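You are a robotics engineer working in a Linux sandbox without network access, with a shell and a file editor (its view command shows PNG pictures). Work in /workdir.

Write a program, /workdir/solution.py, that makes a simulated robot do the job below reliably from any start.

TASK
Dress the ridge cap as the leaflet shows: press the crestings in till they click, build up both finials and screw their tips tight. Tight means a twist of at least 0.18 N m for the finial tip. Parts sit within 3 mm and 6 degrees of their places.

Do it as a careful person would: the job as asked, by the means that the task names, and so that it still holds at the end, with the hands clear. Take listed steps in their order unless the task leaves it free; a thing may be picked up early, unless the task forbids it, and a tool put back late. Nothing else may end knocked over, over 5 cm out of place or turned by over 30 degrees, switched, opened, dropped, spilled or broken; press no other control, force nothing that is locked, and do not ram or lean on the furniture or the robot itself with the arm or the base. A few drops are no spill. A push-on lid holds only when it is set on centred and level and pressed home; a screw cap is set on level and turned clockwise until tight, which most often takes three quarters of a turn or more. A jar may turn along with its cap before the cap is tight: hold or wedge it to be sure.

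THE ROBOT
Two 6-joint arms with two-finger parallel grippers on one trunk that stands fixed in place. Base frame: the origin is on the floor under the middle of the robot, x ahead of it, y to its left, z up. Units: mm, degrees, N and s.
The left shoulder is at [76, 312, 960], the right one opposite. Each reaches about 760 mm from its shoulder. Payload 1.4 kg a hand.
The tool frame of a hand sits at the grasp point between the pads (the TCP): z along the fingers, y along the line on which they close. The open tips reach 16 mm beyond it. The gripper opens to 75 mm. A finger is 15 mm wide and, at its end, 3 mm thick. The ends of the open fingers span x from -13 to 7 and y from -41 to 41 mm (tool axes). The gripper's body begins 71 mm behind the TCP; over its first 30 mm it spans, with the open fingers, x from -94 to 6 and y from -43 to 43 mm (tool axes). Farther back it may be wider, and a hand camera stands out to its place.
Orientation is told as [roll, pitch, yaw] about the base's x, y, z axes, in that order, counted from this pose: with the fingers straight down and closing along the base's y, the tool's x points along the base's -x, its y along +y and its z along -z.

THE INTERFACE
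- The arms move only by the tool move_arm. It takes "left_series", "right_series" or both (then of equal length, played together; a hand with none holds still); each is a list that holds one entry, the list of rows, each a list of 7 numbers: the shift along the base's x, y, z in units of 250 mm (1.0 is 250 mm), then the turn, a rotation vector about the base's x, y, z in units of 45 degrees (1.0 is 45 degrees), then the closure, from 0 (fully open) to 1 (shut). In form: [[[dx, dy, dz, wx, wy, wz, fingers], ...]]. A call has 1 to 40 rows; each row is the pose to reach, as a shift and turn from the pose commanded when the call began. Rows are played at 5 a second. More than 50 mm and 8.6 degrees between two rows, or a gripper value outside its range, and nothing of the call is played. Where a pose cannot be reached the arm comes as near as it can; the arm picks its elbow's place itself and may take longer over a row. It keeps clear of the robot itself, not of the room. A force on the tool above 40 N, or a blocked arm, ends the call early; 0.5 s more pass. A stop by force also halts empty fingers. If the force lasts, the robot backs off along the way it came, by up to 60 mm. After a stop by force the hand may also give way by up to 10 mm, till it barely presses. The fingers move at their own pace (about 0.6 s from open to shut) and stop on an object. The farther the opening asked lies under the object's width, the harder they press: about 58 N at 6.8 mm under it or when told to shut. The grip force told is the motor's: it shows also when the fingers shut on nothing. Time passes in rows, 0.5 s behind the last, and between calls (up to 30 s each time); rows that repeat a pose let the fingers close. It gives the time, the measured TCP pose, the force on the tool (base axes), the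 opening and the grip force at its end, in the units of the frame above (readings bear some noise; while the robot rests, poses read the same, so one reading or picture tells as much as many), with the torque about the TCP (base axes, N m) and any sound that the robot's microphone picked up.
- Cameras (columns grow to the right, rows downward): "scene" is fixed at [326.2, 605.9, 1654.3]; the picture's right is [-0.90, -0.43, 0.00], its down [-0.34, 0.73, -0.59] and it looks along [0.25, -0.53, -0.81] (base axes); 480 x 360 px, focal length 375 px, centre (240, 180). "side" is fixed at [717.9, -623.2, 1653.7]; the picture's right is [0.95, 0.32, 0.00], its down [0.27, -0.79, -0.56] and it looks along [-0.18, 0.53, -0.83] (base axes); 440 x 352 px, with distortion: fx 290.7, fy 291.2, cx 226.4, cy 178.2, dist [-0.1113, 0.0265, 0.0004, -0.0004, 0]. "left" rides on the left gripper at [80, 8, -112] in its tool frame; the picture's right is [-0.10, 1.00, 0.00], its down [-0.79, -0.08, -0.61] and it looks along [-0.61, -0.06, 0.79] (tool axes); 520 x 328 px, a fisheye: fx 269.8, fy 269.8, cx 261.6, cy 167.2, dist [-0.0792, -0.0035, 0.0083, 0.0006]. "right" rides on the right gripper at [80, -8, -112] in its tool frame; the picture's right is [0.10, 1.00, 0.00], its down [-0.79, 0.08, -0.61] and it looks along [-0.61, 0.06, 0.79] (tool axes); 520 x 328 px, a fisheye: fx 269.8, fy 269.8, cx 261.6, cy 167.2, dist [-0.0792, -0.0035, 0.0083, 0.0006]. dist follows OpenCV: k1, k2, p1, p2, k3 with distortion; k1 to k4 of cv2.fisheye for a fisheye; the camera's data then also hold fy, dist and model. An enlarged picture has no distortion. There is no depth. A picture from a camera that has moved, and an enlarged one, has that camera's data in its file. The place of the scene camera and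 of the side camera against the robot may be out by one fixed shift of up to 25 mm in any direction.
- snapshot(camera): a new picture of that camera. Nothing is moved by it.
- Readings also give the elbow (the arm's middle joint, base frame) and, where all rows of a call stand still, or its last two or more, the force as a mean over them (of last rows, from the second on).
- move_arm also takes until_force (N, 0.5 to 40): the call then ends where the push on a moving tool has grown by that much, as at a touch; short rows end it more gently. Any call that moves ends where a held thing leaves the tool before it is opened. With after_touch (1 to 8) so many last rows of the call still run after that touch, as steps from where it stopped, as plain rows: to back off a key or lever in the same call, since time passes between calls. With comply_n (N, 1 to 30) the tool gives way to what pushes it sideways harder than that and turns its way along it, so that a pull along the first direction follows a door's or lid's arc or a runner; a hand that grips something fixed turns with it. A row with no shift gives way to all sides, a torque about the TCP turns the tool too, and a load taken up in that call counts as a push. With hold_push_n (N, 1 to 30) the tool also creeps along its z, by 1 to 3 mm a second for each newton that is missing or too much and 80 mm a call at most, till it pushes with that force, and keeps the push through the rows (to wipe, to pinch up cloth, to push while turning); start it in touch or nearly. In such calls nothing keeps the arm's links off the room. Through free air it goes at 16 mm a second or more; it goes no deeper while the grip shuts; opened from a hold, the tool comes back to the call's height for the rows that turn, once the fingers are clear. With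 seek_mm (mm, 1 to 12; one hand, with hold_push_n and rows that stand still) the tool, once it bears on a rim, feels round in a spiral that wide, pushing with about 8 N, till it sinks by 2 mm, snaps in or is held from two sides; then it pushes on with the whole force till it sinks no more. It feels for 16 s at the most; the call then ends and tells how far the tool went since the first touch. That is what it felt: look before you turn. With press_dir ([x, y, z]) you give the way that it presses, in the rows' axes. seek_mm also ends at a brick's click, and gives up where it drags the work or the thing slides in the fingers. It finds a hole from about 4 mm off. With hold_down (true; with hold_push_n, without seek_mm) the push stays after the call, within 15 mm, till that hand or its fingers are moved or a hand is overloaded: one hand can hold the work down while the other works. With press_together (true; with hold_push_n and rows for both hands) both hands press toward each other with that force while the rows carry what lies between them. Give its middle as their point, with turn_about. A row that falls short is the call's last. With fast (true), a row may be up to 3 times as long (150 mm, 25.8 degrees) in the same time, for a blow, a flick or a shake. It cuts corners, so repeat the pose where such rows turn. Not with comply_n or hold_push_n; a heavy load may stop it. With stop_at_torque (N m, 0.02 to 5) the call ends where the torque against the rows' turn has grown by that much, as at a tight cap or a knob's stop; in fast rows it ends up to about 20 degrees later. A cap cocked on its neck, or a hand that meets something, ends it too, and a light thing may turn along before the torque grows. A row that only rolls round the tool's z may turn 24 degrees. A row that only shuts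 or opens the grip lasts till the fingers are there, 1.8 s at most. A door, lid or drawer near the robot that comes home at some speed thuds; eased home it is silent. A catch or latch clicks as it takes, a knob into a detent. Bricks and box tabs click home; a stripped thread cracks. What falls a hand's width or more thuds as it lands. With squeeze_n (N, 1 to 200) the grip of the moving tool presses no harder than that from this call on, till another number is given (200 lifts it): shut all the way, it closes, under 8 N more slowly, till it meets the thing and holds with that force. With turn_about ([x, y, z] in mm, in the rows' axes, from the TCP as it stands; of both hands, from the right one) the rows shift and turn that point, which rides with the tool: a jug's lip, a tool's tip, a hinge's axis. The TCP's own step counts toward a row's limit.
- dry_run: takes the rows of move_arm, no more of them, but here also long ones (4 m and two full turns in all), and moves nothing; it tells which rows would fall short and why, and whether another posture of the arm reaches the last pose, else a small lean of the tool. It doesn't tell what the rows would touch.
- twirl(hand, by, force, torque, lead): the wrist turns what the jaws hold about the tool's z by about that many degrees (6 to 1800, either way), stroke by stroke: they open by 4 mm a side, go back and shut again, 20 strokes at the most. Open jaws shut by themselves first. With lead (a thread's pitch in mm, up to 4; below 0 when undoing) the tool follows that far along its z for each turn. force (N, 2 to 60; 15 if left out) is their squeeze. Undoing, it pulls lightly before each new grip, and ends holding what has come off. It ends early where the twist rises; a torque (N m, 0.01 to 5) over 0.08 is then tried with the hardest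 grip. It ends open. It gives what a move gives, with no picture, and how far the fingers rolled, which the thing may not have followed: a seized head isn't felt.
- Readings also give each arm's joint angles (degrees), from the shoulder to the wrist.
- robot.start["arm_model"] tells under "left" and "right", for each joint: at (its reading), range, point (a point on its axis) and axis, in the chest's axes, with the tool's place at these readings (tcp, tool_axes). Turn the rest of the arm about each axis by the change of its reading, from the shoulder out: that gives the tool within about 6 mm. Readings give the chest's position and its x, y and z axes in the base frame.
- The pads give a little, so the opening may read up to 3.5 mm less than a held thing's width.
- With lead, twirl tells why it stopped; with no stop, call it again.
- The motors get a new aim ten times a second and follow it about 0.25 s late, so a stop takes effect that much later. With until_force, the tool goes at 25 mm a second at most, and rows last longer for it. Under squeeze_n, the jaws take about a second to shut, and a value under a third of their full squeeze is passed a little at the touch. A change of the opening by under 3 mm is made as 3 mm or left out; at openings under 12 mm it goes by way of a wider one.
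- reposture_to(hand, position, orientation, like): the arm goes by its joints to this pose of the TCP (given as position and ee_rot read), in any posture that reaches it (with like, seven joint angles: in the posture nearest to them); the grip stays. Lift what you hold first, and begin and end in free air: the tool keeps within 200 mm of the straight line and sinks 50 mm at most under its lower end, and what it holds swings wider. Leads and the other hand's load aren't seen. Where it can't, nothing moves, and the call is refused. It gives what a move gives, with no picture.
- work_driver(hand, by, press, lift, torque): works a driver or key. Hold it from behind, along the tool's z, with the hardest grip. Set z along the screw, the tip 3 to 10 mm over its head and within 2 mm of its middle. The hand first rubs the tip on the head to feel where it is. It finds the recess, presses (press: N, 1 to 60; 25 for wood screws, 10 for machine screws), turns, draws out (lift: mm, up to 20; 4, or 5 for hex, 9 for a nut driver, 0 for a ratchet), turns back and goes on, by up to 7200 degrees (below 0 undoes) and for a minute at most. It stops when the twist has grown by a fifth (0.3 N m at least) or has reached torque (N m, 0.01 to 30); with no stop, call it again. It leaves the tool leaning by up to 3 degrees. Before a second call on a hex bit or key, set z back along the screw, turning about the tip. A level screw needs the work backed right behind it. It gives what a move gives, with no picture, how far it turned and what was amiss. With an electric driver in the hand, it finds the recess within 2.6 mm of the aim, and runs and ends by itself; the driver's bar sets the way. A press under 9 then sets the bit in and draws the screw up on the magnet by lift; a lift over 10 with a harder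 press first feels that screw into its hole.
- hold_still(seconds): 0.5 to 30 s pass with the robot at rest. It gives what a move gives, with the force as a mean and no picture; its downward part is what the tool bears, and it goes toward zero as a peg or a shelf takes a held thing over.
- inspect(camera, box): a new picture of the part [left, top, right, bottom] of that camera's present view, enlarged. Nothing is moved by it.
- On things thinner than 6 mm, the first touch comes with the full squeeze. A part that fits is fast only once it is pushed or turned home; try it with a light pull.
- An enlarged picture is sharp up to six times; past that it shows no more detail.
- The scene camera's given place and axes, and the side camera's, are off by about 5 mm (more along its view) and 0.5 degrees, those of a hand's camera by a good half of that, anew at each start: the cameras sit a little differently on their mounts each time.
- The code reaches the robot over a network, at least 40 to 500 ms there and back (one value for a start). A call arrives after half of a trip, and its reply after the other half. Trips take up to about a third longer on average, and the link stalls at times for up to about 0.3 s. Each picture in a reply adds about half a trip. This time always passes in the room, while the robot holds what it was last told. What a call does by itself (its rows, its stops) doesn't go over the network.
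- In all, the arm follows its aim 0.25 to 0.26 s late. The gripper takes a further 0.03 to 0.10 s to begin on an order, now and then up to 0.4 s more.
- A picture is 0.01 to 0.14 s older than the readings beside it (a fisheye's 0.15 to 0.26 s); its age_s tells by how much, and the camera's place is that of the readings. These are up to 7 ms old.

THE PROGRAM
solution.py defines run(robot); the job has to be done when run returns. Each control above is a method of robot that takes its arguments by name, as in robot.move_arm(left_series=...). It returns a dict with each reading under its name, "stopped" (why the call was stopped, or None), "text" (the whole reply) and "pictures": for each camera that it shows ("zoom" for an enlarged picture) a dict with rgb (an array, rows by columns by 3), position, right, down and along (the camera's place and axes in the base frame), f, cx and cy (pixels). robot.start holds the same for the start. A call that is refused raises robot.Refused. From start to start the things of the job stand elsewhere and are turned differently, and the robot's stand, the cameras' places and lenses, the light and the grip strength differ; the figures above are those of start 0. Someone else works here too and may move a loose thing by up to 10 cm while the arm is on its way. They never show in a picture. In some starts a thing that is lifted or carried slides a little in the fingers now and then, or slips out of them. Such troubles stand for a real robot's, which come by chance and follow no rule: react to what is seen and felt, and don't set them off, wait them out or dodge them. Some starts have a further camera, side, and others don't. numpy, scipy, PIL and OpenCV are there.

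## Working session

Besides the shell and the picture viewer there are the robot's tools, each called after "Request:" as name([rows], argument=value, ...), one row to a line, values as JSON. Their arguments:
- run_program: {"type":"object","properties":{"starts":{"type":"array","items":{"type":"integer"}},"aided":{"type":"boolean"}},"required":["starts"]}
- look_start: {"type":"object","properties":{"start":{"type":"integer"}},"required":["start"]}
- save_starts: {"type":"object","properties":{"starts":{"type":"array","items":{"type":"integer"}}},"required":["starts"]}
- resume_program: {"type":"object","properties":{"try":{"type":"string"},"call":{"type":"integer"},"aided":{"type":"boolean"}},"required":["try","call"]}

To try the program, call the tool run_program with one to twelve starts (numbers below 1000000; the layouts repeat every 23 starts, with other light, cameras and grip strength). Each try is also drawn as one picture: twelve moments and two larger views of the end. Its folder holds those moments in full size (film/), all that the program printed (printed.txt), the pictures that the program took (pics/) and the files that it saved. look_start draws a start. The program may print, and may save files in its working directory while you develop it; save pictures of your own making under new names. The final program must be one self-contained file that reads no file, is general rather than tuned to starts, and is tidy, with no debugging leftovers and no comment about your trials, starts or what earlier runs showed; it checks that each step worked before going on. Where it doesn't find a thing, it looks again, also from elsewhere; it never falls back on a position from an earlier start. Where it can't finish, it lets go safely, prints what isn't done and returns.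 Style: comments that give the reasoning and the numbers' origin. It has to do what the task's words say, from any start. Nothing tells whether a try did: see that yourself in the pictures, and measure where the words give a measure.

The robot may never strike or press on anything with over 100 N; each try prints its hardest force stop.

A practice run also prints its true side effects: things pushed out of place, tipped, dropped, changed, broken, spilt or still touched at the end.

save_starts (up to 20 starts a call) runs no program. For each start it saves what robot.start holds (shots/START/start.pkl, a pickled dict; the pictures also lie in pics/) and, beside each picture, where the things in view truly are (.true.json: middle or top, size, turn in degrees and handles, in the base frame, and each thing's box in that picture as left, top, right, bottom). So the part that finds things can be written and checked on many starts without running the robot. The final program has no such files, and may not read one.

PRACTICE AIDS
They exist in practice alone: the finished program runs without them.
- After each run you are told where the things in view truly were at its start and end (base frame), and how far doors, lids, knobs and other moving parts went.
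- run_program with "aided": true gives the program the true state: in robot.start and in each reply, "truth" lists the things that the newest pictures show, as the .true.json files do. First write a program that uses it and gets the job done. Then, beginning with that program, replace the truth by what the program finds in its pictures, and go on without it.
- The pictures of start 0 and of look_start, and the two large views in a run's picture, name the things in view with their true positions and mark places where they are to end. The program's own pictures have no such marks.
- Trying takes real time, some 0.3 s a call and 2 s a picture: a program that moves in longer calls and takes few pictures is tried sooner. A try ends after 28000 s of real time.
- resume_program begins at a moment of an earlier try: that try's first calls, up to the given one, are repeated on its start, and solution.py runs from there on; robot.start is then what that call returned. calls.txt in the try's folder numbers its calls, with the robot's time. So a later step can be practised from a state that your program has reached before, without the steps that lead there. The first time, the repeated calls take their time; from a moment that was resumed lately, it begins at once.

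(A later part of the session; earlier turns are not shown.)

```bash
cd /workdir && ls && wc -l src/*.py tools/*.py && cat build.sh L E
```

```text
E
L
__pycache__
build.sh
pics
runs
shots
solution.py
src
start0
tools
v
     9 src/00_head.py
   167 src/10_geometry.py
   104 src/20_shapes.py
   137 src/30_pictures.py
    70 src/40_belief.py
   260 src/50_arm.py
   184 src/60_eyes.py
    80 src/65_room.py
   201 src/70_survey.py
   101 src/75_plans.py
   197 src/80_skills.py
    33 tools/armfit.py
   114 tools/ba.py
     4 tools/core.py
    42 tools/devbase.py
    16 tools/e1.py
    23 tools/e2.py
    20 tools/e3.py
     6 tools/ed.py
    76 tools/fitfinger.py
   136 tools/geo.py
   174 tools/hooks.py
    33 tools/kin.py
    17 tools/mont.py
     7 tools/offline.py
    13 tools/plot.py
    22 tools/recs.py
    50 tools/shapes0.py
     6 tools/x1.py
    21 tools/x2.py
    15 tools/x3.py
     6 tools/x4.py
    13 tools/x5.py
    10 tools/x6.py
     8 tools/x7.py
    35 tools/x8.py
    10 tools/x9.py
  2420 total
#!/bin/sh
# usage: build.sh [dev files...]
cd /workdir
if [ $# -gt 0 ]; then (echo "import os; os.environ['OMP_NUM_THREADS']=os.environ['OPENBLAS_NUM_THREADS']='1'"; cat src/*.py tools/hooks.py "$@") > solution.py; else cat src/*.py > solution.py; fi
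python3 -m py_compile solution.py
#!/bin/sh
# short log of a run
cd /workdir; for d in runs/$1*; do echo "== $d"; grep -v "  fit\|  settle\|CHECKP" $d/log.txt | sed 's/TRUE.*yaw/T yaw/; s/  */ /g' | cut -c1-${W:-200} | tail -${2:-1000}; cat $d/printed.txt; done
#!/bin/sh
# events of a run: E 034_start1 [pattern] [max lines]
cd /workdir; for d in runs/$1*; do echo "== $d"; grep -E "${2:-TROUBLE|FITTED|Error|SCREW|thud}" $d/log.txt | grep -v "MOVED clover" | sed 's/TRUE//; s/  */ /g; s/\.0\b//g' | cut -c1-${W:-150} | head -${3:-60}; done
```

```bash
cd /workdir && cat src/00_head.py src/10_geometry.py src/20_shapes.py
```

```text
"""Dresses the ridge cap as its leaflet shows."""

from collections import namedtuple
from itertools import combinations, product, takewhile

import cv2
import numpy as np
from scipy.spatial import ConvexHull
from scipy.spatial.transform import Rotation

# ---------------------------------------------------------------- geometry

UP = np.array([0.0, 0.0, 1.0])


def unit(v):
    v = np.asarray(v, float)
    return v / (np.linalg.norm(v, axis=-1, keepdims=True) + 1e-12)


def turn(degrees):
    """The rotation matrix of a rotation vector given in degrees."""
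    return cv2.Rodrigues(np.radians(np.asarray(degrees, float)))[0]


def turn_of(R):
    """The rotation vector, in degrees, of a rotation matrix."""
    return Rotation.from_matrix(R[:3, :3]).as_rotvec(degrees=True)


def pose(place=(0, 0, 0), R=np.eye(3)):
    T = np.eye(4)
    T[:3, :3], T[:3, 3] = R, place
    return T


def inverse(T):
    return pose(-T[:3, :3].T @ T[:3, 3], T[:3, :3].T)


def apply(T, points):
    return np.asarray(points, float) @ T[:3, :3].T + T[:3, 3]


def standing(x, y, z, yaw=0.0):
    return pose((x, y, z), turn((0, 0, yaw)))


def raised(T, height):
    return pose((0, 0, height)) @ T


def nudge(six):
    """A small motion (three shifts in mm, three turns in degrees) as a pose."""
    return pose(six[:3], turn(six[3:]))


def between(A, B, share):
    """The pose that lies that share of the straight way from A to B."""
    return pose(A[:3, 3] + share * (B[:3, 3] - A[:3, 3]),
                turn(share * turn_of(B @ inverse(A))) @ A[:3, :3])


def wrap(angle, period=360.0):
    return (angle + period / 2) % period - period / 2


def heading(v):
    return np.degrees(np.arctan2(v[1], v[0]))


def upright(T):
    return standing(*T[:3, 3], heading(T[:3, 0]))


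def angle_between(a, b):
    return np.degrees(np.arccos(np.clip(unit(a) @ unit(b), -1, 1)))


def hand_axes(lean, bearing):
    """Tool axes with the fingers leaning out from straight down toward a bearing."""
    return turn((0, 0, bearing)) @ turn((0, -lean, 0)) @ np.diag([-1.0, 1.0, -1.0])


# A piece is a closed mesh: (corners, triangles).

def loft(rings):
    """Joins rings of equally many corners, counter-clockwise and from the bottom up."""
    rings = np.array(rings, float)
    m, n = rings.shape[:2]
    this = np.arange(m * n).reshape(m, n)
    next_ = np.roll(this, -1, 1)
    triangles = [np.stack([this[:-1], next_[:-1], next_[1:]], -1).reshape(-1, 3),
                 np.stack([this[:-1], next_[1:], this[1:]], -1).reshape(-1, 3),
                 np.c_[np.full(n, m * n), next_[0], this[0]],
                 np.c_[np.full(n, m * n + 1), this[-1], next_[-1]]]
    corners = np.vstack([rings.reshape(-1, 3), rings[0].mean(0), rings[-1].mean(0)])
    return corners, np.vstack(triangles)


def lathe(profile, sides=32):
    """A turned piece from its (radius, height) profile."""
    a = np.arange(sides) * 2 * np.pi / sides
    return loft([np.c_[r * np.cos(a), r * np.sin(a), np.full(sides, z)] for r, z in profile])


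def plate(outline, thickness):
    """A flat piece in the x-z plane from its counter-clockwise outline."""
    return loft([[(x, y, z) for x, z in outline] for y in (thickness / 2, -thickness / 2)])


def block(*levels):
    """A piece from rectangles (x from, x to, y from, y to, z), from the bottom up."""
    return loft([[(x0, y0, z), (x1, y0, z), (x1, y1, z), (x0, y1, z)]
                 for x0, x1, y0, y1, z in levels])


def band(left, right, thickness):
    """A flat strip in the x-z plane between its left and its right border."""
    half = thickness / 2
    return loft([[(a, -half, b), (c, -half, d), (c, half, d), (a, half, b)]
                 for (a, b), (c, d) in zip(left, right)])


def hoop(x, z, inner, outer, thickness, sides=24):
    """A flat ring in the x-z plane."""
    half = thickness / 2
    corners, triangles = lathe([(inner, -half), (outer, -half), (outer, half), (inner, half),
                                (inner, -half)], sides)
    corners = corners[:4 * sides]
    return (np.c_[corners[:, 0] + x, -corners[:, 2], corners[:, 1] + z],
            triangles[:-2 * sides] % (4 * sides))


def moved(piece, T):
    return apply(T, piece[0]), piece[1]


class Shape:
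    """Pieces joined into one mesh that knows its edges.

    tone, for all pieces or for each, is 1 for one that is mostly brighter than what lies behind
    it, -1 for a dark one and 0 for a grey one.
    """

    def __init__(self, pieces, tone=1):
        first = np.cumsum([0] + [len(corners) for corners, _ in pieces])
        self.corners = np.vstack([corners for corners, _ in pieces])
        self.triangles = np.vstack([tri + k for (_, tri), k in zip(pieces, first)])
        t = self.corners[self.triangles]
        self.normals = unit(np.cross(t[:, 1] - t[:, 0], t[:, 2] - t[:, 0]))
        sides = np.stack([self.triangles, np.roll(self.triangles, -1, 1)], -1).reshape(-1, 2)
        sides = np.sort(sides, 1)
        order = np.lexsort(sides.T)
        self.edges = sides[order[::2]]
        self.faces_at = (order // 3).reshape(-1, 2)
        self.tone = np.repeat(np.broadcast_to(tone, len(pieces)), np.diff(first))[self.edges[:, 0]]
        # Flatter folds than this give no step in the shading that could be measured.
        self.creased = self.normals[self.faces_at].prod(1).sum(1) < np.cos(np.radians(28))
        self.middle = (self.corners.min(0) + self.corners.max(0)) / 2
        self.radius = np.linalg.norm(self.corners - self.middle, axis=1).max()

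    def cloud(self, spacing=4.0):
        """Points all over the surface, about that far apart."""
        points = []
        for a, b, c in self.corners[self.triangles]:
            n = 1 + int(max(np.linalg.norm([a - b, b - c, c - a], axis=1)) / spacing)
            i, j = np.tril_indices(n + 1)
            points.append(a + np.outer(i, b - a) / n + np.outer(j, c - b) / n)
        points = np.vstack(points)
        return points[np.unique(points // spacing, axis=0, return_index=True)[1]]

    def facing(self, T):
        """Which triangles face a camera in whose frame the shape stands at T."""
        to_eye = inverse(T)[:3, 3] - self.corners[self.triangles[:, 0]]
        return (to_eye * self.normals).sum(1) > 0

# ---------------------------------------------------------------- the kit and the hand
# Lengths in mm, measured from enlarged pictures. A part's origin is the middle of the face that
# it stands on.

TABLE = 740.0        # only a first guess: each arm's height over the table is measured
RACK_TOP = 20.0      # heights over the table ...
RIDGE_TOP = 49.3
PLATE_TOP = 7.0      # ... of the plate that carries the rods
ROD_TOP = 177.6
ROD_X = 177.8        # along the ridge from its middle
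SLOT_PITCH = 50.0
THREAD = 7.0         # how far over its seat a tip rests on the end of its rod
PITCH = 1.25         # of that thread
TENON = 14.0         # how far a cresting reaches below its foot

HEIGHT = dict(hood=54, washer=8, pedestal=36, globe=44, collar=12, tip=79, lily=80, clover=62,
              ring=43)
CRESTINGS = ("lily", "clover", "ring")                                 # from the middle outward
FINIAL = ("hood", "washer", "pedestal", "globe", "collar", "tip")      # from the bottom up


def bored(profile, mouth=7.1):
    """A turned part with the countersunk mouth of its bore on top."""
    top = profile[-1][1]
    return lathe(profile + [(mouth, top), (4.5, top - mouth + 4.4), (4.5, top - mouth + 2)])


def hood_pieces():
    """Half a cone with a straight flat end; +x points to the round side."""
    def level(r, z):
        round_side = [(r * np.cos(a), r * np.sin(a), z) for a in np.radians(np.linspace(-90, 90, 17))]
        return round_side + [(-25.1, r, z), (-25.1, -r, z)]
    return [loft([level(54.9, 0), level(54.9, 5.4), level(15.6, 40.7)]),
            bored([(16.8, 39.7), (16.8, 54)], 4.8)]


def cresting_pieces(kind):
    def mirrored(half):
        return plate(half + [(-x, z) for x, z in half[::-1]], 5.7)
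    pieces = [block((-24, 24, -7, 7, 0), (-24, 24, -7, 7, 6.5))]
    if kind == "ring":
        return pieces + [hoop(0, 24.2, 11.5, 18.5, 5.0)]
    pieces += [mirrored([(12, 6), (4.7, 14.2)]), mirrored([(4.7, 13), (4.7, 30)])]
    if kind == "clover":
        return pieces + [hoop(x, z, 4.9, 11, 5.7) for x, z in ((12, 33.2), (-12, 33.2), (0, 51.2))]
    curl = band([(3.5, 33), (9.5, 46.3), (15.5, 49), (21.5, 46), (23.3, 39.2), (20.8, 33.5)],
                [(8, 33), (12.7, 41.5), (15.2, 43), (16.7, 42.5), (17.8, 38.7), (16.3, 35)], 5.0)
    return pieces + [block((-11, 11, -3.7, 3.7, 27.4), (-11, 11, -3.7, 3.7, 32.8)),
                     mirrored([(3.1, 32.3), (9.1, 44.6), (10.9, 54.9), (8.9, 65.8), (3.1, 80)]),
                     curl, moved(curl, standing(0, 0, 0, 180))]


def ridge_pieces():
    """The ridge cap along x, with its base plate, its two rods and the mouths of its slots."""
    half_round = [(178 + 53.8 * np.cos(a), 53.8 * np.sin(a))
                  for a in np.radians(np.linspace(-90, 90, 17))]
    base = half_round + [(-x, -y) for x, y in half_round]
    pieces = [loft([[(x, y, z) for x, y in base] for z in (0, PLATE_TOP)]),
              block(*[(-151.8, 151.8, -w, w, z) for w, z in ((55.1, 7), (55.1, 13.6), (17.9, RIDGE_TOP))])]
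    rod = lathe([(3.7, 6), (3.7, 166.7), (3.3, 166.9), (3.3, 174.3), (1.9, ROD_TOP)], 16)
    pieces += [moved(rod, standing(x, 0, 0)) for x in (-ROD_X, ROD_X)]
    for x in (np.arange(6) - 2.5) * SLOT_PITCH:
        pieces.append(block(*[(x - 15.3, x + 15.3, -4.3, 4.3, RIDGE_TOP + z) for z in (-1, 0.01)]))
    return pieces


SHAPES = {kind: Shape(cresting_pieces(kind)) for kind in CRESTINGS}
SHAPES.update(
    ridge=Shape(ridge_pieces(), tone=[0, 1, 0, 0] + 6 * [-1]),
    hood=Shape(hood_pieces()),
    washer=Shape([bored([(16.2, 0), (17.1, 0.9), (17.1, 7.1), (16.2, 8)])], tone=-1),
    pedestal=Shape([bored([(24.1, 0), (24.1, 9), (15.8, 15), (12.1, 19.1), (10.5, 29.1), (13.2, 31.8),
                           (13.7, 36)])]),
    globe=Shape([bored([(24.1 * np.cos(a), 22 + 24.1 * np.sin(a))
                        for a in np.linspace(-1, 1, 15) * np.arcsin(22 / 24.1)])]),
    collar=Shape([bored([(14.2, 0), (17.1, 2.6), (17.1, 8.7), (14.2, 12)])]),
    tip=Shape([lathe([(14.1, 0), (14.1, 14.9), (8.6, 19.9), (11.9, 30.4), (3.6, 70.2), (4.7, 73.2),
                      (4.7, 76.9), (3.4, 79)])]))

# Out of its rack, a cresting also shows its tenon.
LIFTED = {kind: Shape(cresting_pieces(kind) + [block(
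    (-12.5, 12.5, -2.5, 2.5, -TENON), (-15, 15, -3.9, 3.9, -10), (-15, 15, -3.9, 3.9, 1))]) for kind in CRESTINGS}

# A finger's cross-sections in the tool's frame, from its root to its end:
# z, x of the upper and the lower edge, y of the pad, y of the back at the lower and the upper edge.
FINGER = np.array([(-66, -84.0, 5.2, 2.7, 28.6, 16), (-47, -50.5, 6.8, 2.2, 22.1, 11),
                   (-28, -39.1, 6.9, 1.2, 14.0, 7), (-12, -29.1, 6.6, 0.9, 7.6, 5),
                   (1, -17.4, 6.4, 0.1, 5.4, 3.5), (8, -11.2, 6.6, 0.1, 4.1, 3),
                   (15.5, -4.5, 6.3, 0.1, 2.9, 2)])


def finger_shape(side, margin=0.0):
    rings = np.array([[(upper - margin, pad - margin, z), (lower + margin, pad - margin, z),
                       (lower + margin, back + margin, z), (upper - margin, thin + margin, z)]
                      for z, upper, lower, pad, back, thin in FINGER])
    rings[-1, :, 2] += margin
    return Shape([loft(rings if side > 0 else rings[:, ::-1] * (1, -1, 1))], tone=-1)


FINGERS = {side: finger_shape(side) for side in (1, -1)}
# As screens the fingers are taken a little larger, so that their edges aren't taken for a part's.
FINGER_SCREENS = {side: finger_shape(side, 0.8) for side in (1, -1)}
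PALM = Shape([block((-94, 8, -62, 62, -101), (-94, 8, -62, 62, -62))])
```

```bash
cd /workdir && cat src/50_arm.py
```

```text
# ---------------------------------------------------------------- an arm

JOINTS = [0, 1, 3, 4, 5, 6]      # the third of the seven readings belongs to no joint
OPEN = 75.0

# Measured on the arms: how many degrees the aim must lead a joint before friction lets it move,
# and how many N m each further degree puts on it.
FRICTION_LEAD = np.array([0.42, 1.6, 0.95, 1.1, 0.8, 0.8])
STIFFNESS = np.array([1.35, 1.35, 1.35, 0.18, 0.18, 0.18])
# What is left of a joint's error, in degrees, once its offset, sag and play are accounted for.
WANDER = np.array([0.12, 0.12, 0.15, 0.2, 0.2, 0.2])
# How far a joint may come to rest off its goal, and how far it turns to take up its play.
JITTER = np.array([0.1, 0.25, 0.3, 0.35, 0.16, 0.14])
BACKLASH = 0.3
SWAY = np.full(3, 0.5)           # the same for the trunk, in mm


class Arm:
    """Moves one arm by its joints, against their friction, and knows where the hand truly is.

    Joint angles are always those that the motors read. Poses are true ones in the room.
    """

    def __init__(self, robot, name, belief):
        self.robot, self.name, self.belief = robot, name, belief
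        self.side = 1 if name == "left" else -1
        start = robot.start
        model = start["arm_model"][name]
        chest = pose(start["chest position"], np.transpose(start["chest axes"]))
        self.zero = np.array(model["at"])[JOINTS]
        self.limits = np.array(model["range"])[JOINTS].T
        self.points = apply(chest, model["point"])[JOINTS]
        self.axes = unit(np.array(model["axis"])[JOINTS] @ chest[:3, :3].T)
        tool_axes = Rotation.from_matrix(np.transpose(model["tool_axes"])).as_matrix()
        self.zero_pose = chest @ pose(model["tcp"], tool_axes)

        self.offset = belief.add([1, 1, 1, 2.5, 2.5, 2.5])              # degrees
        # Degrees per N m of weight, and degrees by which a link trails its motor.
        self.sag = belief.add([0.01, 0.1, 0.1, 0.3, 0.3, 0.01], [0, 0, 0, 0.4, 0.3, 0])
        self.play = belief.add([0.04, 0.03, 0.03, 0.06, 0.08, 0.08], [-0.1, 0, 0, -0.08, -0.15, -0.13])
        self.wander = belief.add(WANDER)
        self.base = belief.add([2, 2, 6])                               # mm
        self.sway = belief.add(SWAY)
        self.mount = belief.add([3, 3, 3, 0.3, 0.3, 0.3])               # the camera on the hand

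        self.q, self.way = self.zero, np.zeros(6)
        self.note(start)
        self.told_mount = inverse(self.told_pose(start)) @ View(start["pictures"][name]).told_pose
        self.aim = self.q
        self.lead, self.droop = FRICTION_LEAD, np.zeros(6)
        self.closure, self.held, self.unseen = 0.0, None, np.zeros(6)

    # ------------------------------------------------------------ kinematics

    def chain(self, q):
        """The tool's pose, and each joint's point and axis, of a faultless arm."""
        R, t = np.eye(3), np.zeros(3)
        points, axes = np.empty((6, 3)), np.empty((6, 3))
        for j in range(6):
            points[j], axes[j] = R @ self.points[j] + t, R @ self.axes[j]
            R = R @ turn(self.axes[j] * (q[j] - self.zero[j]))
            t = points[j] - R @ self.points[j]
        return pose(t, R) @ self.zero_pose, points, axes

    def rates(self, q):
        """The tool's pose, and its shift (mm) and turn (degrees) per degree of each joint."""
        T, points, axes = self.chain(q)
        return T, np.vstack([np.radians(np.cross(axes, T[:3, 3] - points)).T, axes.T])

    def solve(self, goal, q):
        """The faultless arm's angles for a pose, from q on, and by how many mm they miss it."""
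        weight = np.array([1, 1, 1, 3, 3, 3])      # a degree counts as 3 mm
        for _ in range(40):
            T, J = self.rates(q)
            miss = weight * np.r_[goal[:3, 3] - T[:3, 3], turn_of(goal @ inverse(T))]
            if np.linalg.norm(miss) < 0.02:
                break
            J = J * weight[:, None]
            step = np.linalg.solve(J.T @ J + 0.003 * np.eye(6), J.T @ miss)
            q, before = np.clip(q + step * min(1, 20 / np.abs(step).max()), *self.limits), q
            if np.abs(q - before).max() < 0.001:
                break
        return q, np.linalg.norm(miss)

    def weight_torques(self, q):
        """Roughly what the arm's own weight puts on each joint, in N m."""
        T, points, axes = self.chain(q)
        places, newtons = np.vstack([points[2:], apply(T, (-40, 0, -90))]), [12, 9, 4, 4, 7]
        return np.array([sum(w * np.cross(p - points[j], -UP) @ axes[j] for w, p in
                             list(zip(newtons, places))[max(j - 1, 0):]) for j in range(6)]) / 1000

    def errors(self, torques, mean):
        return (mean[self.offset] + mean[self.sag] * torques + mean[self.play] * self.way
                + mean[self.wander])

    def true_chain(self, q, mean, torques=None):
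        torques = self.weight_torques(q) if torques is None else torques
        T, points, axes = self.chain(q + self.errors(torques, mean))
        shift = mean[self.base] + mean[self.sway]
        return pose(shift) @ T, points + shift, axes

    def tool(self, q=None):
        """Where the hand truly is, or would be at these readings."""
        return self.true_chain(self.q if q is None else q, self.belief.mean)[0]

    def joints_for(self, goal, near=None):
        """The readings at which the hand truly has that pose, and how far they miss it."""
        mean = self.belief.mean
        true, miss = self.solve(pose(-mean[self.base] - mean[self.sway]) @ goal,
                                self.q if near is None else near)
        return true - self.errors(self.weight_torques(true - mean[self.offset]), mean), miss

    def beyond_reach(self, T):
        """A quick test that spares solving for most of the poses that are too far away."""
        wrist = self.points[5] + self.axes[5] * (self.axes[5] @ (self.points[4] - self.points[5]))
        links = np.linalg.norm(np.diff([*self.points[1:4], wrist], axis=0), axis=1).sum()
        return np.linalg.norm(apply(T @ inverse(self.zero_pose), wrist) - self.points[1]) > links + 20

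    def room_in_joints(self, q):
        """Degrees to the nearest joint limit."""
        return min((q - self.limits[0]).min(), (self.limits[1] - q).min())

    # ------------------------------------------------------------ readings

    def told_pose(self, reply):
        R = Rotation.from_euler("xyz", reply[self.name + "_ee_rot"], degrees=True).as_matrix()
        return pose(reply[self.name + "_position"], R @ hand_axes(0, 0))

    def note(self, reply):
        self.reply = reply
        self.width = reply[self.name + "_grip_width"]
        self.squeeze = reply[self.name + "_grasp_force"]
        self.twist = reply[self.name + "_ft_torque"][2]
        self.note_pose(self.told_pose(reply), np.array(reply[self.name + "_joint angles"])[JOINTS])

    def note_pose(self, told, near):
        # The pose is told in finer steps than the angles are, so they are taken from it.
        self.q = self.solve(told, near)[0]

    # ------------------------------------------------------------ moving

    def send(self, aims, closures, **options):
        """Plays joint aims, with rows put in where a step is longer than a row may be."""
        aims = np.clip(aims, self.limits[0] + 0.5, self.limits[1] - 0.5)
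        poses, grips = [self.chain(self.aim)[0]], [self.closure]
        stride = 3 if options.get("fast") else 1
        for aim, closure in zip(aims, closures):
            A, B = poses[-1], self.chain(aim)[0]
            n = 1 + int(max(np.linalg.norm(B[:3, 3] - A[:3, 3]) / 48,
                            np.linalg.norm(turn_of(B @ inverse(A))) / 8.3) / stride)
            poses += [between(A, B, k / n) for k in range(1, n + 1)]
            grips += [closure] * n
        before, self.sounds = self.q, ""
        for first in range(0, len(poses) - 1, 40):
            A = poses[first]
            rows = [[*(B[:3, 3] - A[:3, 3]) / 250, *turn_of(B @ inverse(A)) / 45, grip]
                    for B, grip in list(zip(poses, grips))[first + 1:first + 41]]
            reply = self.robot.move_arm(**{self.name + "_series": [np.array(rows).tolist()]}, **options)
            self.note(reply)
            self.sounds += reply.get("heard", "")
            done = not reply["stopped"] and not any("out of reach" in key for key in reply)
            if not done:
                break
        # After a stop the robot takes the pose that it measures as its new aim.
        self.aim = aims[-1] if done else self.q
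        self.closure = closures[-1]
        self.unseen += np.abs(self.q - before)
        return done

    def sync(self):
        """Makes the robot's aim known: rows only ever tell it how to change."""
        self.aim = self.q
        self.note(self.robot.reposture_to(
            hand=self.name, position=list(self.reply[self.name + "_position"]),
            orientation=list(self.reply[self.name + "_ee_rot"]),
            like=list(self.reply[self.name + "_joint angles"])))

    def follow(self, path, width=None, free=True, push=None, **options):
        """Takes the joints through a list of angles, each aim led on by what friction holds back.

        A joint that is to stand still gets no lead, so its friction holds it. With push the aims
        are set off by what the joints need to put that force on the tool. In free air the leads
        are learnt from where the joints come to rest.
        """
        before = at = self.q
        aims, way = [], np.zeros(6)
        for q in path:
            moves = np.abs(q - at) > 0.04
            way, at = np.where(moves, np.sign(q - at), way), np.where(moves, q, at)
            aims.append(q + self.droop + way * self.lead)
            if push is not None:
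                aims[-1] = aims[-1] + self.yield_under(push, q)
        closure = self.closure if width is None else 1 - np.clip(width / OPEN, 0, 1)
        done = self.send(aims + aims[-1:], [closure] * (len(aims) + 1), **options)
        for step in np.diff([before, *(path if len(path) > 1 else [self.q])], axis=0):
            self.way = np.clip(self.way + 2 * step / BACKLASH, -1, 1)
        if done and free:
            short = np.clip(way * (path[-1] - self.q), -1, 1)
            # A joint that didn't move at all may need much more than it fell short by.
            short += 0.2 * FRICTION_LEAD * (way != 0) * (np.abs(self.q - before) < 0.06)
            self.droop = np.clip(self.droop + 0.2 * way * short, -FRICTION_LEAD, FRICTION_LEAD)
            self.lead = np.clip(self.lead + 0.3 * short, 0.6 * FRICTION_LEAD, 1.6 * FRICTION_LEAD)
        return done

    def rest(self):
        """Takes the lead off the aims, so that the joints stop creeping, and waits a little:
        a picture shows the room as it was a quarter of a second before."""
        if np.abs(self.aim - self.q - self.droop).max() > 0.3:
            self.send([self.q + self.droop] * 2, [self.closure] * 2)

    def off_by(self, goal, point, tolerance):
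        """How a point of the hand misses its place at the goal, in shares of the tolerances
        (three shifts, three turns), and how each joint changes that."""
        T = self.tool()
        J = self.rates(self.q)[1]
        J[:3] += np.radians(np.cross(J[3:].T, T[:3, :3] @ point)).T
        miss = np.r_[apply(goal, point) - apply(T, point), turn_of(goal @ inverse(T))]
        return miss / tolerance, J / np.reshape(tolerance, (6, 1))

    def settle(self, goal, point, tolerance, tries=10):
        """Nudges the joints till the readings put a point of the hand at its place.

        Every joint that is moved comes to rest a little off, so only those are moved that gain
        more than that. Returns the largest miss, as a share of its tolerance.
        """
        for _ in range(tries):
            miss, J = self.off_by(goal, point, tolerance)
            if np.abs(miss).max() < 1:
                break
            choices = []
            for joints in (list(c) for n in range(1, 7) for c in combinations(range(6), n)):
                step, A = np.zeros(6), J[:, joints]
                step[joints] = np.linalg.solve(A.T @ A + 0.05 * np.eye(len(joints)), A.T @ miss)
                risk = 0.2 * np.square(A * JITTER[joints]).sum() + 0.05 * step @ step
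                choices.append((np.square(miss - J @ step).sum() + risk, step))
            self.follow([self.q + min(choices, key=lambda choice: choice[0])[1]])
        return np.abs(self.off_by(goal, point, tolerance)[0]).max()

    def yield_under(self, force, q):
        """By how many degrees the joints' aims must lie ahead for the tool to put out that force."""
        return np.degrees(self.rates(q)[1][:3].T @ force) / 1000 / STIFFNESS

    def line(self, goals, step=25.0):
        """Joint angles along straight lines through the poses, at about step mm a row."""
        path, A = [self.q], self.tool()
        for B in goals:
            length = max(np.linalg.norm(B[:3, 3] - A[:3, 3]), 5 * np.linalg.norm(turn_of(B @ inverse(A))))
            n = 1 + int(length / step)
            for k in range(1, n + 1):
                path.append(self.joints_for(between(A, B, k / n), path[-1])[0])
            A = B
        return path[1:]

    def go(self, *goals, step=25.0, **options):
        return self.follow(self.line(goals, step), **options)

    def grip(self, width, **options):
        """Sets the fingers and waits for them, with the arm's aim as it is."""
        self.send([self.aim] * 2, [1 - np.clip(width / OPEN, 0, 1)] * 2, **options)
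```

```bash
cd /workdir && cat src/30_pictures.py src/40_belief.py src/60_eyes.py
```

```text
# ---------------------------------------------------------------- pictures

class View:
    """One picture with its lens, and the edges in it."""

    def __init__(self, picture):
        self.rgb = picture["rgb"]
        self.size = np.array(self.rgb.shape[1::-1])
        U, _, V = np.linalg.svd(np.column_stack([picture[k] for k in ("right", "down", "along")]))
        self.told_pose = pose(picture["position"], U @ V)
        self.focal = np.array([picture["f"], picture.get("fy", picture["f"])])
        self.centre = np.array([picture["cx"], picture["cy"]]) - 0.5
        self.fisheye = None
        if picture.get("model") == "fisheye":
            self.fisheye = np.r_[picture["dist"][::-1], 1.0]
        # The root evens out the contrast of edges in light and in shade.
        self.image = cv2.GaussianBlur(np.sqrt(self.rgb.astype(np.float32) * 255), (0, 0), 0.8)
        self._edge_maps = {}

    def pixels(self, points):
        """Where points of the camera's frame show in the picture."""
        across, depth = points[..., :2], points[..., 2:]
        if self.fisheye is None:
            return across / np.maximum(depth, 1e-3) * self.focal + self.centre
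        r = np.linalg.norm(across, axis=-1, keepdims=True) + 1e-9
        angle = np.arctan2(r, depth)
        bent = angle * np.polyval(self.fisheye, np.minimum(angle, 1.4) ** 2)
        return across * bent / r * self.focal + self.centre

    def rays(self, pixels):
        """The directions, in the camera's frame, in which pixels of the fisheye look."""
        m = (np.asarray(pixels, float) - self.centre) / self.focal
        angle = bent = np.linalg.norm(m, axis=-1, keepdims=True)
        for _ in range(8):
            angle = bent / np.polyval(self.fisheye, np.minimum(angle, 1.4) ** 2)
        return np.concatenate([unit(m) * np.sin(angle), np.cos(angle)], -1)

    def shows(self, points, margin=3):
        at = self.pixels(points)
        # The fisheye's picture turns black some 60 degrees off its axis.
        return ((at > margin) & (at < self.size - 1 - margin)).all(-1) & (unit(points)[..., 2] > 0.5)

    def edge_offsets(self, at, normals, sign, reach):
        """How far along its normal each point has its likeliest edge, and that edge's strength.

        sign is 1 where the picture should get darker along the normal, -1 brighter, 0 either.
        """
        steps = np.arange(-reach - 2, reach + 2.1)
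        along = normals[:, ::-1] * (-1, 1)
        profile = 0
        for aside in (-2, 0, 2):
            P = ((at + aside * along)[:, None] + steps[:, None] * normals[:, None]).astype(np.float32)
            profile += cv2.remap(self.image, P[..., 0], P[..., 1], cv2.INTER_LINEAR,
                                 borderMode=cv2.BORDER_REPLICATE) / 3
        slope = (profile[:, 2:] - profile[:, :-2]) / 2
        strength = np.sqrt((slope ** 2).mean(2))
        before, here, after = strength[:, :-2], strength[:, 1:-1], strength[:, 2:]
        steps = steps[2:-2]
        peak = np.where((here >= before) & (here > after), here, 0)
        merit = peak / (peak + 2.5) * np.exp(-0.5 * (steps / (0.7 * reach)) ** 2)
        merit *= np.where(slope[:, 1:-1, 2] * sign[:, None] > 0, 0.5, 1)
        best = np.arange(len(at)), merit.argmax(1)
        curve = np.minimum(before[best] - 2 * here[best] + after[best], -1e-6)
        offset = steps[best[1]] + np.clip(0.5 * (before[best] - after[best]) / curve, -0.5, 0.5)
        return offset, peak[best]

    def edge_maps(self, shrink):
        """How much of an edge there is near each pixel of the picture shrunk by that factor.

        Maps 0 to 15 are for the ways in which it may get brighter, 16 to 23 for edges of either
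        sign. The mean over all ways is taken off, so that clutter earns nothing.
        """
        if shrink not in self._edge_maps:
            small = cv2.resize(self.image, None, fx=1 / shrink, fy=1 / shrink,
                               interpolation=cv2.INTER_AREA).min(2)
            gx, gy = cv2.Sobel(small, cv2.CV_32F, 1, 0) / 8, cv2.Sobel(small, cv2.CV_32F, 0, 1) / 8
            size = np.hypot(gx, gy) + 1e-3
            maps = []
            for a in np.arange(16, dtype=np.float32) * np.float32(np.pi / 8):
                m = size / (size + 4) * np.maximum((gx * np.cos(a) + gy * np.sin(a)) / size, 0) ** 6
                maps.append(cv2.GaussianBlur(cv2.dilate(m, np.ones((3, 3))), (0, 0), 1))
            maps = np.array(maps)
            opposite = np.roll(maps, 8, 0)
            maps = np.concatenate([np.maximum(maps, 0.5 * opposite),
                                   0.7 * np.maximum(maps, opposite)[:8]]) - maps.mean(0)
            maps[:, [0, -1]] = maps[:, :, [0, -1]] = 0
            self._edge_maps[shrink] = maps
        return self._edge_maps[shrink]


def hidden(points, solids):
    """Which points of the camera's frame lie behind any of the solids (shape, pose)."""
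    result = np.zeros(len(points), bool)
    distance = np.linalg.norm(points, axis=1)
    rays = points / distance[:, None]
    for shape, T in solids:
        middle = apply(T, shape.middle)
        near = np.nonzero(~result & (np.linalg.norm(np.cross(rays, middle), axis=1) < shape.radius))[0]
        if len(near):
            t = apply(T, shape.corners)[shape.triangles[shape.facing(T)]]
            walls = np.cross(t, np.roll(t, -1, 1))
            a, b, c = (rays[near] @ walls[:, k].T for k in range(3))
            i, j = np.nonzero((a <= 0) & (b <= 0) & (c <= 0))
            depth = (walls[j, 0] * t[j, 2]).sum(1) / (a[i, j] + b[i, j] + c[i, j] - 1e-12)
            result[near[i[(depth > 0) & (depth < distance[near[i]] - 0.6)]]] = True
    return result


Contour = namedtuple("Contour", "own points at normals rim sign")


def contour(view, shape, T, others=(), most=300):
    """Points on the outline and the creases of a shape, as far as the view should show them.

    They come in the shape's own frame, in the camera's and in pixels, with outward normals.
    """
    front = shape.facing(T)[shape.faces_at]
    rim = front[:, 0] != front[:, 1]
    edges = np.nonzero(rim | (shape.creased & front[:, 0]))[0]
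    A, B = (apply(T, shape.corners[shape.edges[edges, k]]) for k in (0, 1))
    length = np.linalg.norm(unit(A) - unit(B), axis=1) * view.focal[0]
    ends = np.cumsum(length)
    stations = np.arange(2, ends[-1], 4.0)
    i = np.searchsorted(ends, stations)
    points = B[i] + (A - B)[i] * ((ends[i] - stations) / length[i])[:, None]
    keep = np.nonzero(view.shows(points))[0]
    keep = keep[::1 + len(keep) // (2 * most)]
    keep = keep[~hidden(points[keep], [*others, (shape, T)])]
    i, points = i[keep], points[keep]
    at = view.pixels(points)
    normals = unit(view.pixels(points + 0.01 * unit(B - A)[i]) - at)[:, ::-1] * (1, -1)
    outward = shape.normals[shape.faces_at[edges[i]]].sum(1) @ T[:3, :3].T
    flip = (normals * (view.pixels(points + 0.01 * outward) - at)).sum(1) < 0
    normals[flip] *= -1
    return Contour(apply(inverse(T), points), points, at, normals, rim[edges[i]],
                   (rim * shape.tone)[edges[i]])

# ---------------------------------------------------------------- what is believed

class Belief:
    """One Gaussian over all that is known only roughly: the arms' errors and the things' poses.

    Every picture ties the arm that took it to the things in it, so each sharpens the other.
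    """

    def __init__(self):
        self.mean, self.cov = np.zeros(0), np.zeros((0, 0))

    def add(self, sigma, mean=0.0):
        slot = np.arange(len(sigma)) + len(self.mean)
        self.mean, self.cov = np.pad(self.mean, (0, len(slot))), np.pad(self.cov, (0, len(slot)))
        self.reset(slot, sigma, mean)
        return slot

    def reset(self, slot, sigma, mean=0.0):
        self.mean[slot] = mean
        self.cov[slot], self.cov[:, slot] = 0, 0
        self.loosen(slot, sigma)

    def loosen(self, slot, sigma):
        self.cov[slot, slot] += np.square(sigma)

    def fade(self, slot, sigma, kept):
        """Lets errors that wander within sigma keep only that share of their value."""
        self.mean[slot] *= kept
        self.cov[slot] *= np.reshape(kept, (-1, 1))
        self.cov[:, slot] *= kept
        self.loosen(slot, sigma * np.sqrt(1 - np.square(kept)))


class Thing:
    """A part or the ridge. Its pose is kept in the room's frame, or in that of the hand that holds
    it, or in that of the ridge once it is fitted to it."""

    def __init__(self, belief):
        self.belief, self.slot = belief, belief.add(np.ones(6))
        self.kind, self.guess, self.holder, self.fitted_to = None, np.eye(4), None, None

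    @property
    def shape(self):
        return (LIFTED if self.holder and self.kind in LIFTED else SHAPES)[self.kind]

    @property
    def loose(self):
        return not self.holder and not self.fitted_to and self.kind != "ridge"

    def put(self, T, shift, rise, tilt, yaw, holder=None, fitted_to=None):
        """Starts afresh from that pose, with these doubts (mm and degrees)."""
        self.guess, self.holder, self.fitted_to = T, holder, fitted_to
        self.belief.reset(self.slot, self.doubts(shift, rise, tilt, yaw))

    def doubts(self, shift, rise, tilt, yaw):
        turned = self.kind in FINIAL[1:]
        return np.array([shift, shift, rise, tilt, tilt, 0.01 if turned else yaw])

    def at(self, mean=None):
        """The pose in the room or, while it is held, in the hand."""
        T = self.guess @ nudge((self.belief.mean if mean is None else mean)[self.slot])
        return self.fitted_to.at(mean) @ T if self.fitted_to else T

    def in_room(self):
        return self.holder.tool() @ self.at() if self.holder else self.at()

    def spot(self, margin=12):
        """Its middle in the room, and how far round that a picture of it should reach."""
        return apply(self.in_room(), self.shape.middle), self.shape.radius + margin

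# ---------------------------------------------------------------- seeing

def twist_rates(T):
    """Turns a small motion in the frame T into one about the camera's origin, in its axes."""
    R = T[:3, :3]
    return np.block([[R, np.radians(np.cross(T[:3, 3], R.T)).T], [np.zeros((3, 3)), R]])


def pixel_rates(view, outline):
    """How the outline's pixels move with a small motion in the camera's frame: points x 2 x 6."""
    shifts = np.stack([view.pixels(outline.points + 0.01 * e) - outline.at for e in np.eye(3)], -1) / 0.01
    return np.concatenate([shifts, np.radians(np.cross(outline.points[:, None], shifts))], -1)


class Look:
    """The pictures that one hand takes from one pose, and what follows from them."""

    def __init__(self, arm, things):
        self.arm, self.belief, self.things = arm, arm.belief, things
        arm.rest()
        self.wide = View(arm.robot.snapshot(camera=arm.name)["pictures"][arm.name])
        self.views = [self.wide]
        arm.note_pose(self.wide.told_pose @ inverse(arm.told_mount), arm.q)
        self.torques = arm.weight_torques(arm.q)
        # Any move takes up the joints' play anew, and a long one changes all of their wander.
        kept = np.exp(-0.15 * (arm.unseen > 0.05) - arm.unseen.max() / 25)
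        self.belief.fade(arm.wander, WANDER, kept)
        self.belief.fade(arm.sway, SWAY, np.full(3, kept.min()))
        arm.unseen = np.zeros(6)
        self.quality, self.seen = {}, {}

    def camera(self, mean=None):
        mean = self.belief.mean if mean is None else mean
        tool = self.arm.true_chain(self.arm.q, mean, self.torques)[0]
        return tool @ self.arm.told_mount @ nudge(mean[self.arm.mount])

    def layout(self, mean):
        """For each thing and finger: its shape, its pose in the camera's frame, and how that
        pose moves with the belief. Also the solids of the hand that screen them."""
        arm = self.arm
        tool, points, axes = arm.true_chain(arm.q, mean, self.torques)
        hand = inverse(arm.told_mount @ nudge(mean[arm.mount]))
        room = hand @ inverse(tool)
        on_hand = np.zeros((6, len(mean)))
        on_hand[:, arm.mount] = -np.eye(6)
        axes = axes @ room[:3, :3].T
        joints = -np.vstack([np.radians(np.cross(apply(room, points), axes)).T, axes.T])
        in_room = on_hand.copy()
        for slot, factor in ((arm.offset, 1), (arm.wander, 1), (arm.sag, self.torques), (arm.play, arm.way)):
            in_room[:, slot] = joints * factor
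        in_room[:3, arm.base] = in_room[:3, arm.sway] = -room[:3, :3]

        items = {}
        for thing in self.things:
            if thing.holder in (None, arm):
                frame, rates = (hand, on_hand.copy()) if thing.holder else (room, in_room.copy())
                T = frame @ thing.at(mean)
                for mover in filter(None, (thing, thing.fitted_to)):
                    M = frame @ mover.at(mean)
                    rates[:, mover.slot] = twist_rates(M @ pose(R=turn(-mean[mover.slot[3:]])))
                items[thing] = thing.shape, T, rates
        screens = {"palm": (PALM, hand)}
        for side in (1, -1):
            T = hand @ pose((0, side * arm.width / 2, 0))
            items[side], screens[side] = (FINGERS[side], T, on_hand), (FINGER_SCREENS[side], T)
        screens.update({key: item[:2] for key, item in items.items() if key not in screens})
        return items, screens

    def outlines(self, views, targets, mean, most=300):
        items, screens = self.layout(mean)
        for view in views:
            for target in targets:
                shape, T, rates = items[target]
                if view.shows(apply(T, shape.corners), -60).any():
                    others = [solid for key, solid in screens.items() if key != target]
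                    outline = contour(view, shape, T, others, most)
                    if len(outline.at) >= 8:
                        yield view, target, outline, rates

    def enlarge(self, point, half):
        """Takes an enlarged picture of what lies within half mm of a point of the room."""
        point = apply(inverse(self.camera()), point)
        size = self.wide.size
        reach = np.clip(half * self.wide.focal[0] / np.linalg.norm(point), 44, size[1] / 2 - 1)
        middle = np.clip(self.wide.pixels(point), reach, size - reach)
        box = np.r_[middle - reach, middle + reach].astype(int).tolist()
        self.views.append(View(self.arm.robot.inspect(camera=self.arm.name, box=box)["pictures"]["zoom"]))
        return self.views[-1]

    def search(self, view, targets, draws=3000, finest=1, boldness=1.0):
        """Searches all that the belief allows for the best match of the outlines with the edges.

        It breeds from the best of many random draws, on ever finer edge maps. Returns the belief's
        mean for the best match, and its score.
        """
        mean = self.belief.mean
        found = list(self.outlines([view], targets, mean, 100))
        if not found:
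            return mean, 0.0
        thin = slice(None, None, 1 + sum(len(outline.at) for _, _, outline, _ in found) // 250)
        at, normals, sign = (np.concatenate([getattr(outline, field) for _, _, outline, _ in found])[thin]
                             for field in ("at", "normals", "sign"))
        root = np.linalg.cholesky(self.belief.cov) * boldness
        moves = np.concatenate([pixel_rates(view, outline) @ (rates @ root)
                                for _, _, outline, rates in found])[thin]
        # Only the few mixes of unknowns that move the outlines most are searched.
        U, spread, mixes = np.linalg.svd(moves.reshape(2 * len(at), -1), full_matrices=False)
        moves, mixes = (U[:, :7] * spread[:7]).T.astype(np.float32), mixes[:7]
        spread = spread[:7] / np.sqrt(len(at))
        way = np.round(np.arctan2(normals[:, 1], normals[:, 0]) / (np.pi / 8)).astype(int)
        layer = np.where(sign == 0, 16 + way % 8, (way + 8 * (sign > 0)) % 16)

        random = np.random.default_rng(0)
        crowd = random.normal(size=(draws, len(spread)))
        shrink = max(finest, 2 ** int(np.log2(max(np.linalg.norm(spread) / 6, 1))))
        while shrink >= finest:
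            maps = view.edge_maps(shrink)
            for _ in range(4):
                P = ((crowd.astype(np.float32) @ moves).reshape(len(crowd), -1, 2) + at + 0.5) / shrink
                P = np.clip(P.astype(np.int32), 0, np.array(maps.shape[:0:-1]) - 1)
                score = maps[layer, P[..., 1], P[..., 0]].mean(1) - 0.004 * (crowd ** 2).sum(1)
                best = crowd[np.argsort(-score)[:max(draws // 100, 15)]]
                scatter = 0.5 / np.hypot(spread / (1.5 * shrink), 2)
                young = np.repeat(best, 12, 0)
                crowd = np.vstack([best, young + random.normal(size=young.shape) * scatter])
            shrink //= 2
        return mean + root @ (best[0] @ mixes), score.max()

    def refine(self, views, targets, mean, reaches=(6, 4, 3, 2)):
        """Draws the outlines onto the nearest edges, sought within ever fewer pixels.

        Returns the new mean and covariance. self.quality then tells for each target which share
        of its outline lies on an edge, and self.seen how many points that was judged by.
        """
        prior = np.linalg.inv(self.belief.cov)
        for reach in reaches:
            H, pull = prior.copy(), prior @ (self.belief.mean - mean)
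            hits, self.seen = dict.fromkeys(targets, 0.0), dict.fromkeys(targets, 0.0)
            for view, target, outline, rates in self.outlines(views, targets, mean):
                # The shapes are right to about 0.15 mm and the edges to about half a pixel.
                grain = max(0.55, 0.15 * view.focal[0] / np.linalg.norm(outline.points, axis=1).mean())
                offset, strength = view.edge_offsets(outline.at, outline.normals, outline.sign,
                                                     round(reach * grain / 0.55))
                sigma = grain * max(1, reach / 2)
                weight = np.clip((strength - 0.5) / 3, 0, 1) / (1 + (offset / sigma) ** 2) ** 2
                # Neighbouring points share their errors, so a long outline counts for few of them.
                weight *= min(0.5, 30 / len(offset)) / sigma ** 2
                J = (pixel_rates(view, outline) * outline.normals[..., None]).sum(1)
                H += rates.T @ (J.T * weight @ J) @ rates
                pull += rates.T @ (J.T @ (weight * offset))
                worth = np.where(outline.rim, 1, 0.4)
                hits[target] += worth @ ((np.abs(offset) < 2 * grain) & (strength > 1))
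                self.seen[target] += worth.sum()
            cov = np.linalg.inv(H)
            mean = mean + cov @ pull
        self.quality = {target: hits[target] / max(self.seen[target], 1) for target in targets}
        return mean, (cov + cov.T) / 2

    def accept(self, views, targets, mean, reaches=(6, 4, 3, 2)):
        self.belief.mean, self.belief.cov = self.refine(views, targets, mean, reaches)

    def on_level(self, pixels, height):
        """The points at that height over the table which pixels of the wide picture show."""
        camera = self.camera()
        rays = self.wide.rays(pixels) @ camera[:3, :3].T
        return camera[:3, 3] + rays * (TABLE + height - camera[2, 3]) / np.minimum(rays[..., 2:], -0.05)

    def masks(self):
        """Which pixels of the wide picture are white, which dark, and which show the work area
        with nothing known in front of it."""
        pixels = np.stack(np.meshgrid(*[np.arange(n) for n in self.wide.size]), -1)
        points = self.on_level(pixels, 0)
        free = (points[..., 0] > 400) & (points[..., 0] < 950) & (np.abs(points[..., 1]) < 680)
        points = apply(inverse(self.camera()), points)
        free &= self.wide.shows(points)
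        screened = hidden(points[::2, ::2].reshape(-1, 3), self.layout(self.belief.mean)[1].values())
        screened = screened.reshape(free[::2, ::2].shape).astype(np.uint8)
        free &= cv2.resize(cv2.dilate(screened, np.ones((5, 5))), self.wide.size) == 0
        rgb = cv2.GaussianBlur(self.wide.rgb, (0, 0), 0.7).astype(float)
        # Most of the work area is bare mat. The parts are about twice or half as bright.
        mat = np.median(rgb[free], 0) if free.any() else np.full(3, 128)
        white = rgb.min(2) > 1.42 * mat.min()
        return white, rgb.max(2) < 0.62 * mat.max(), free
```

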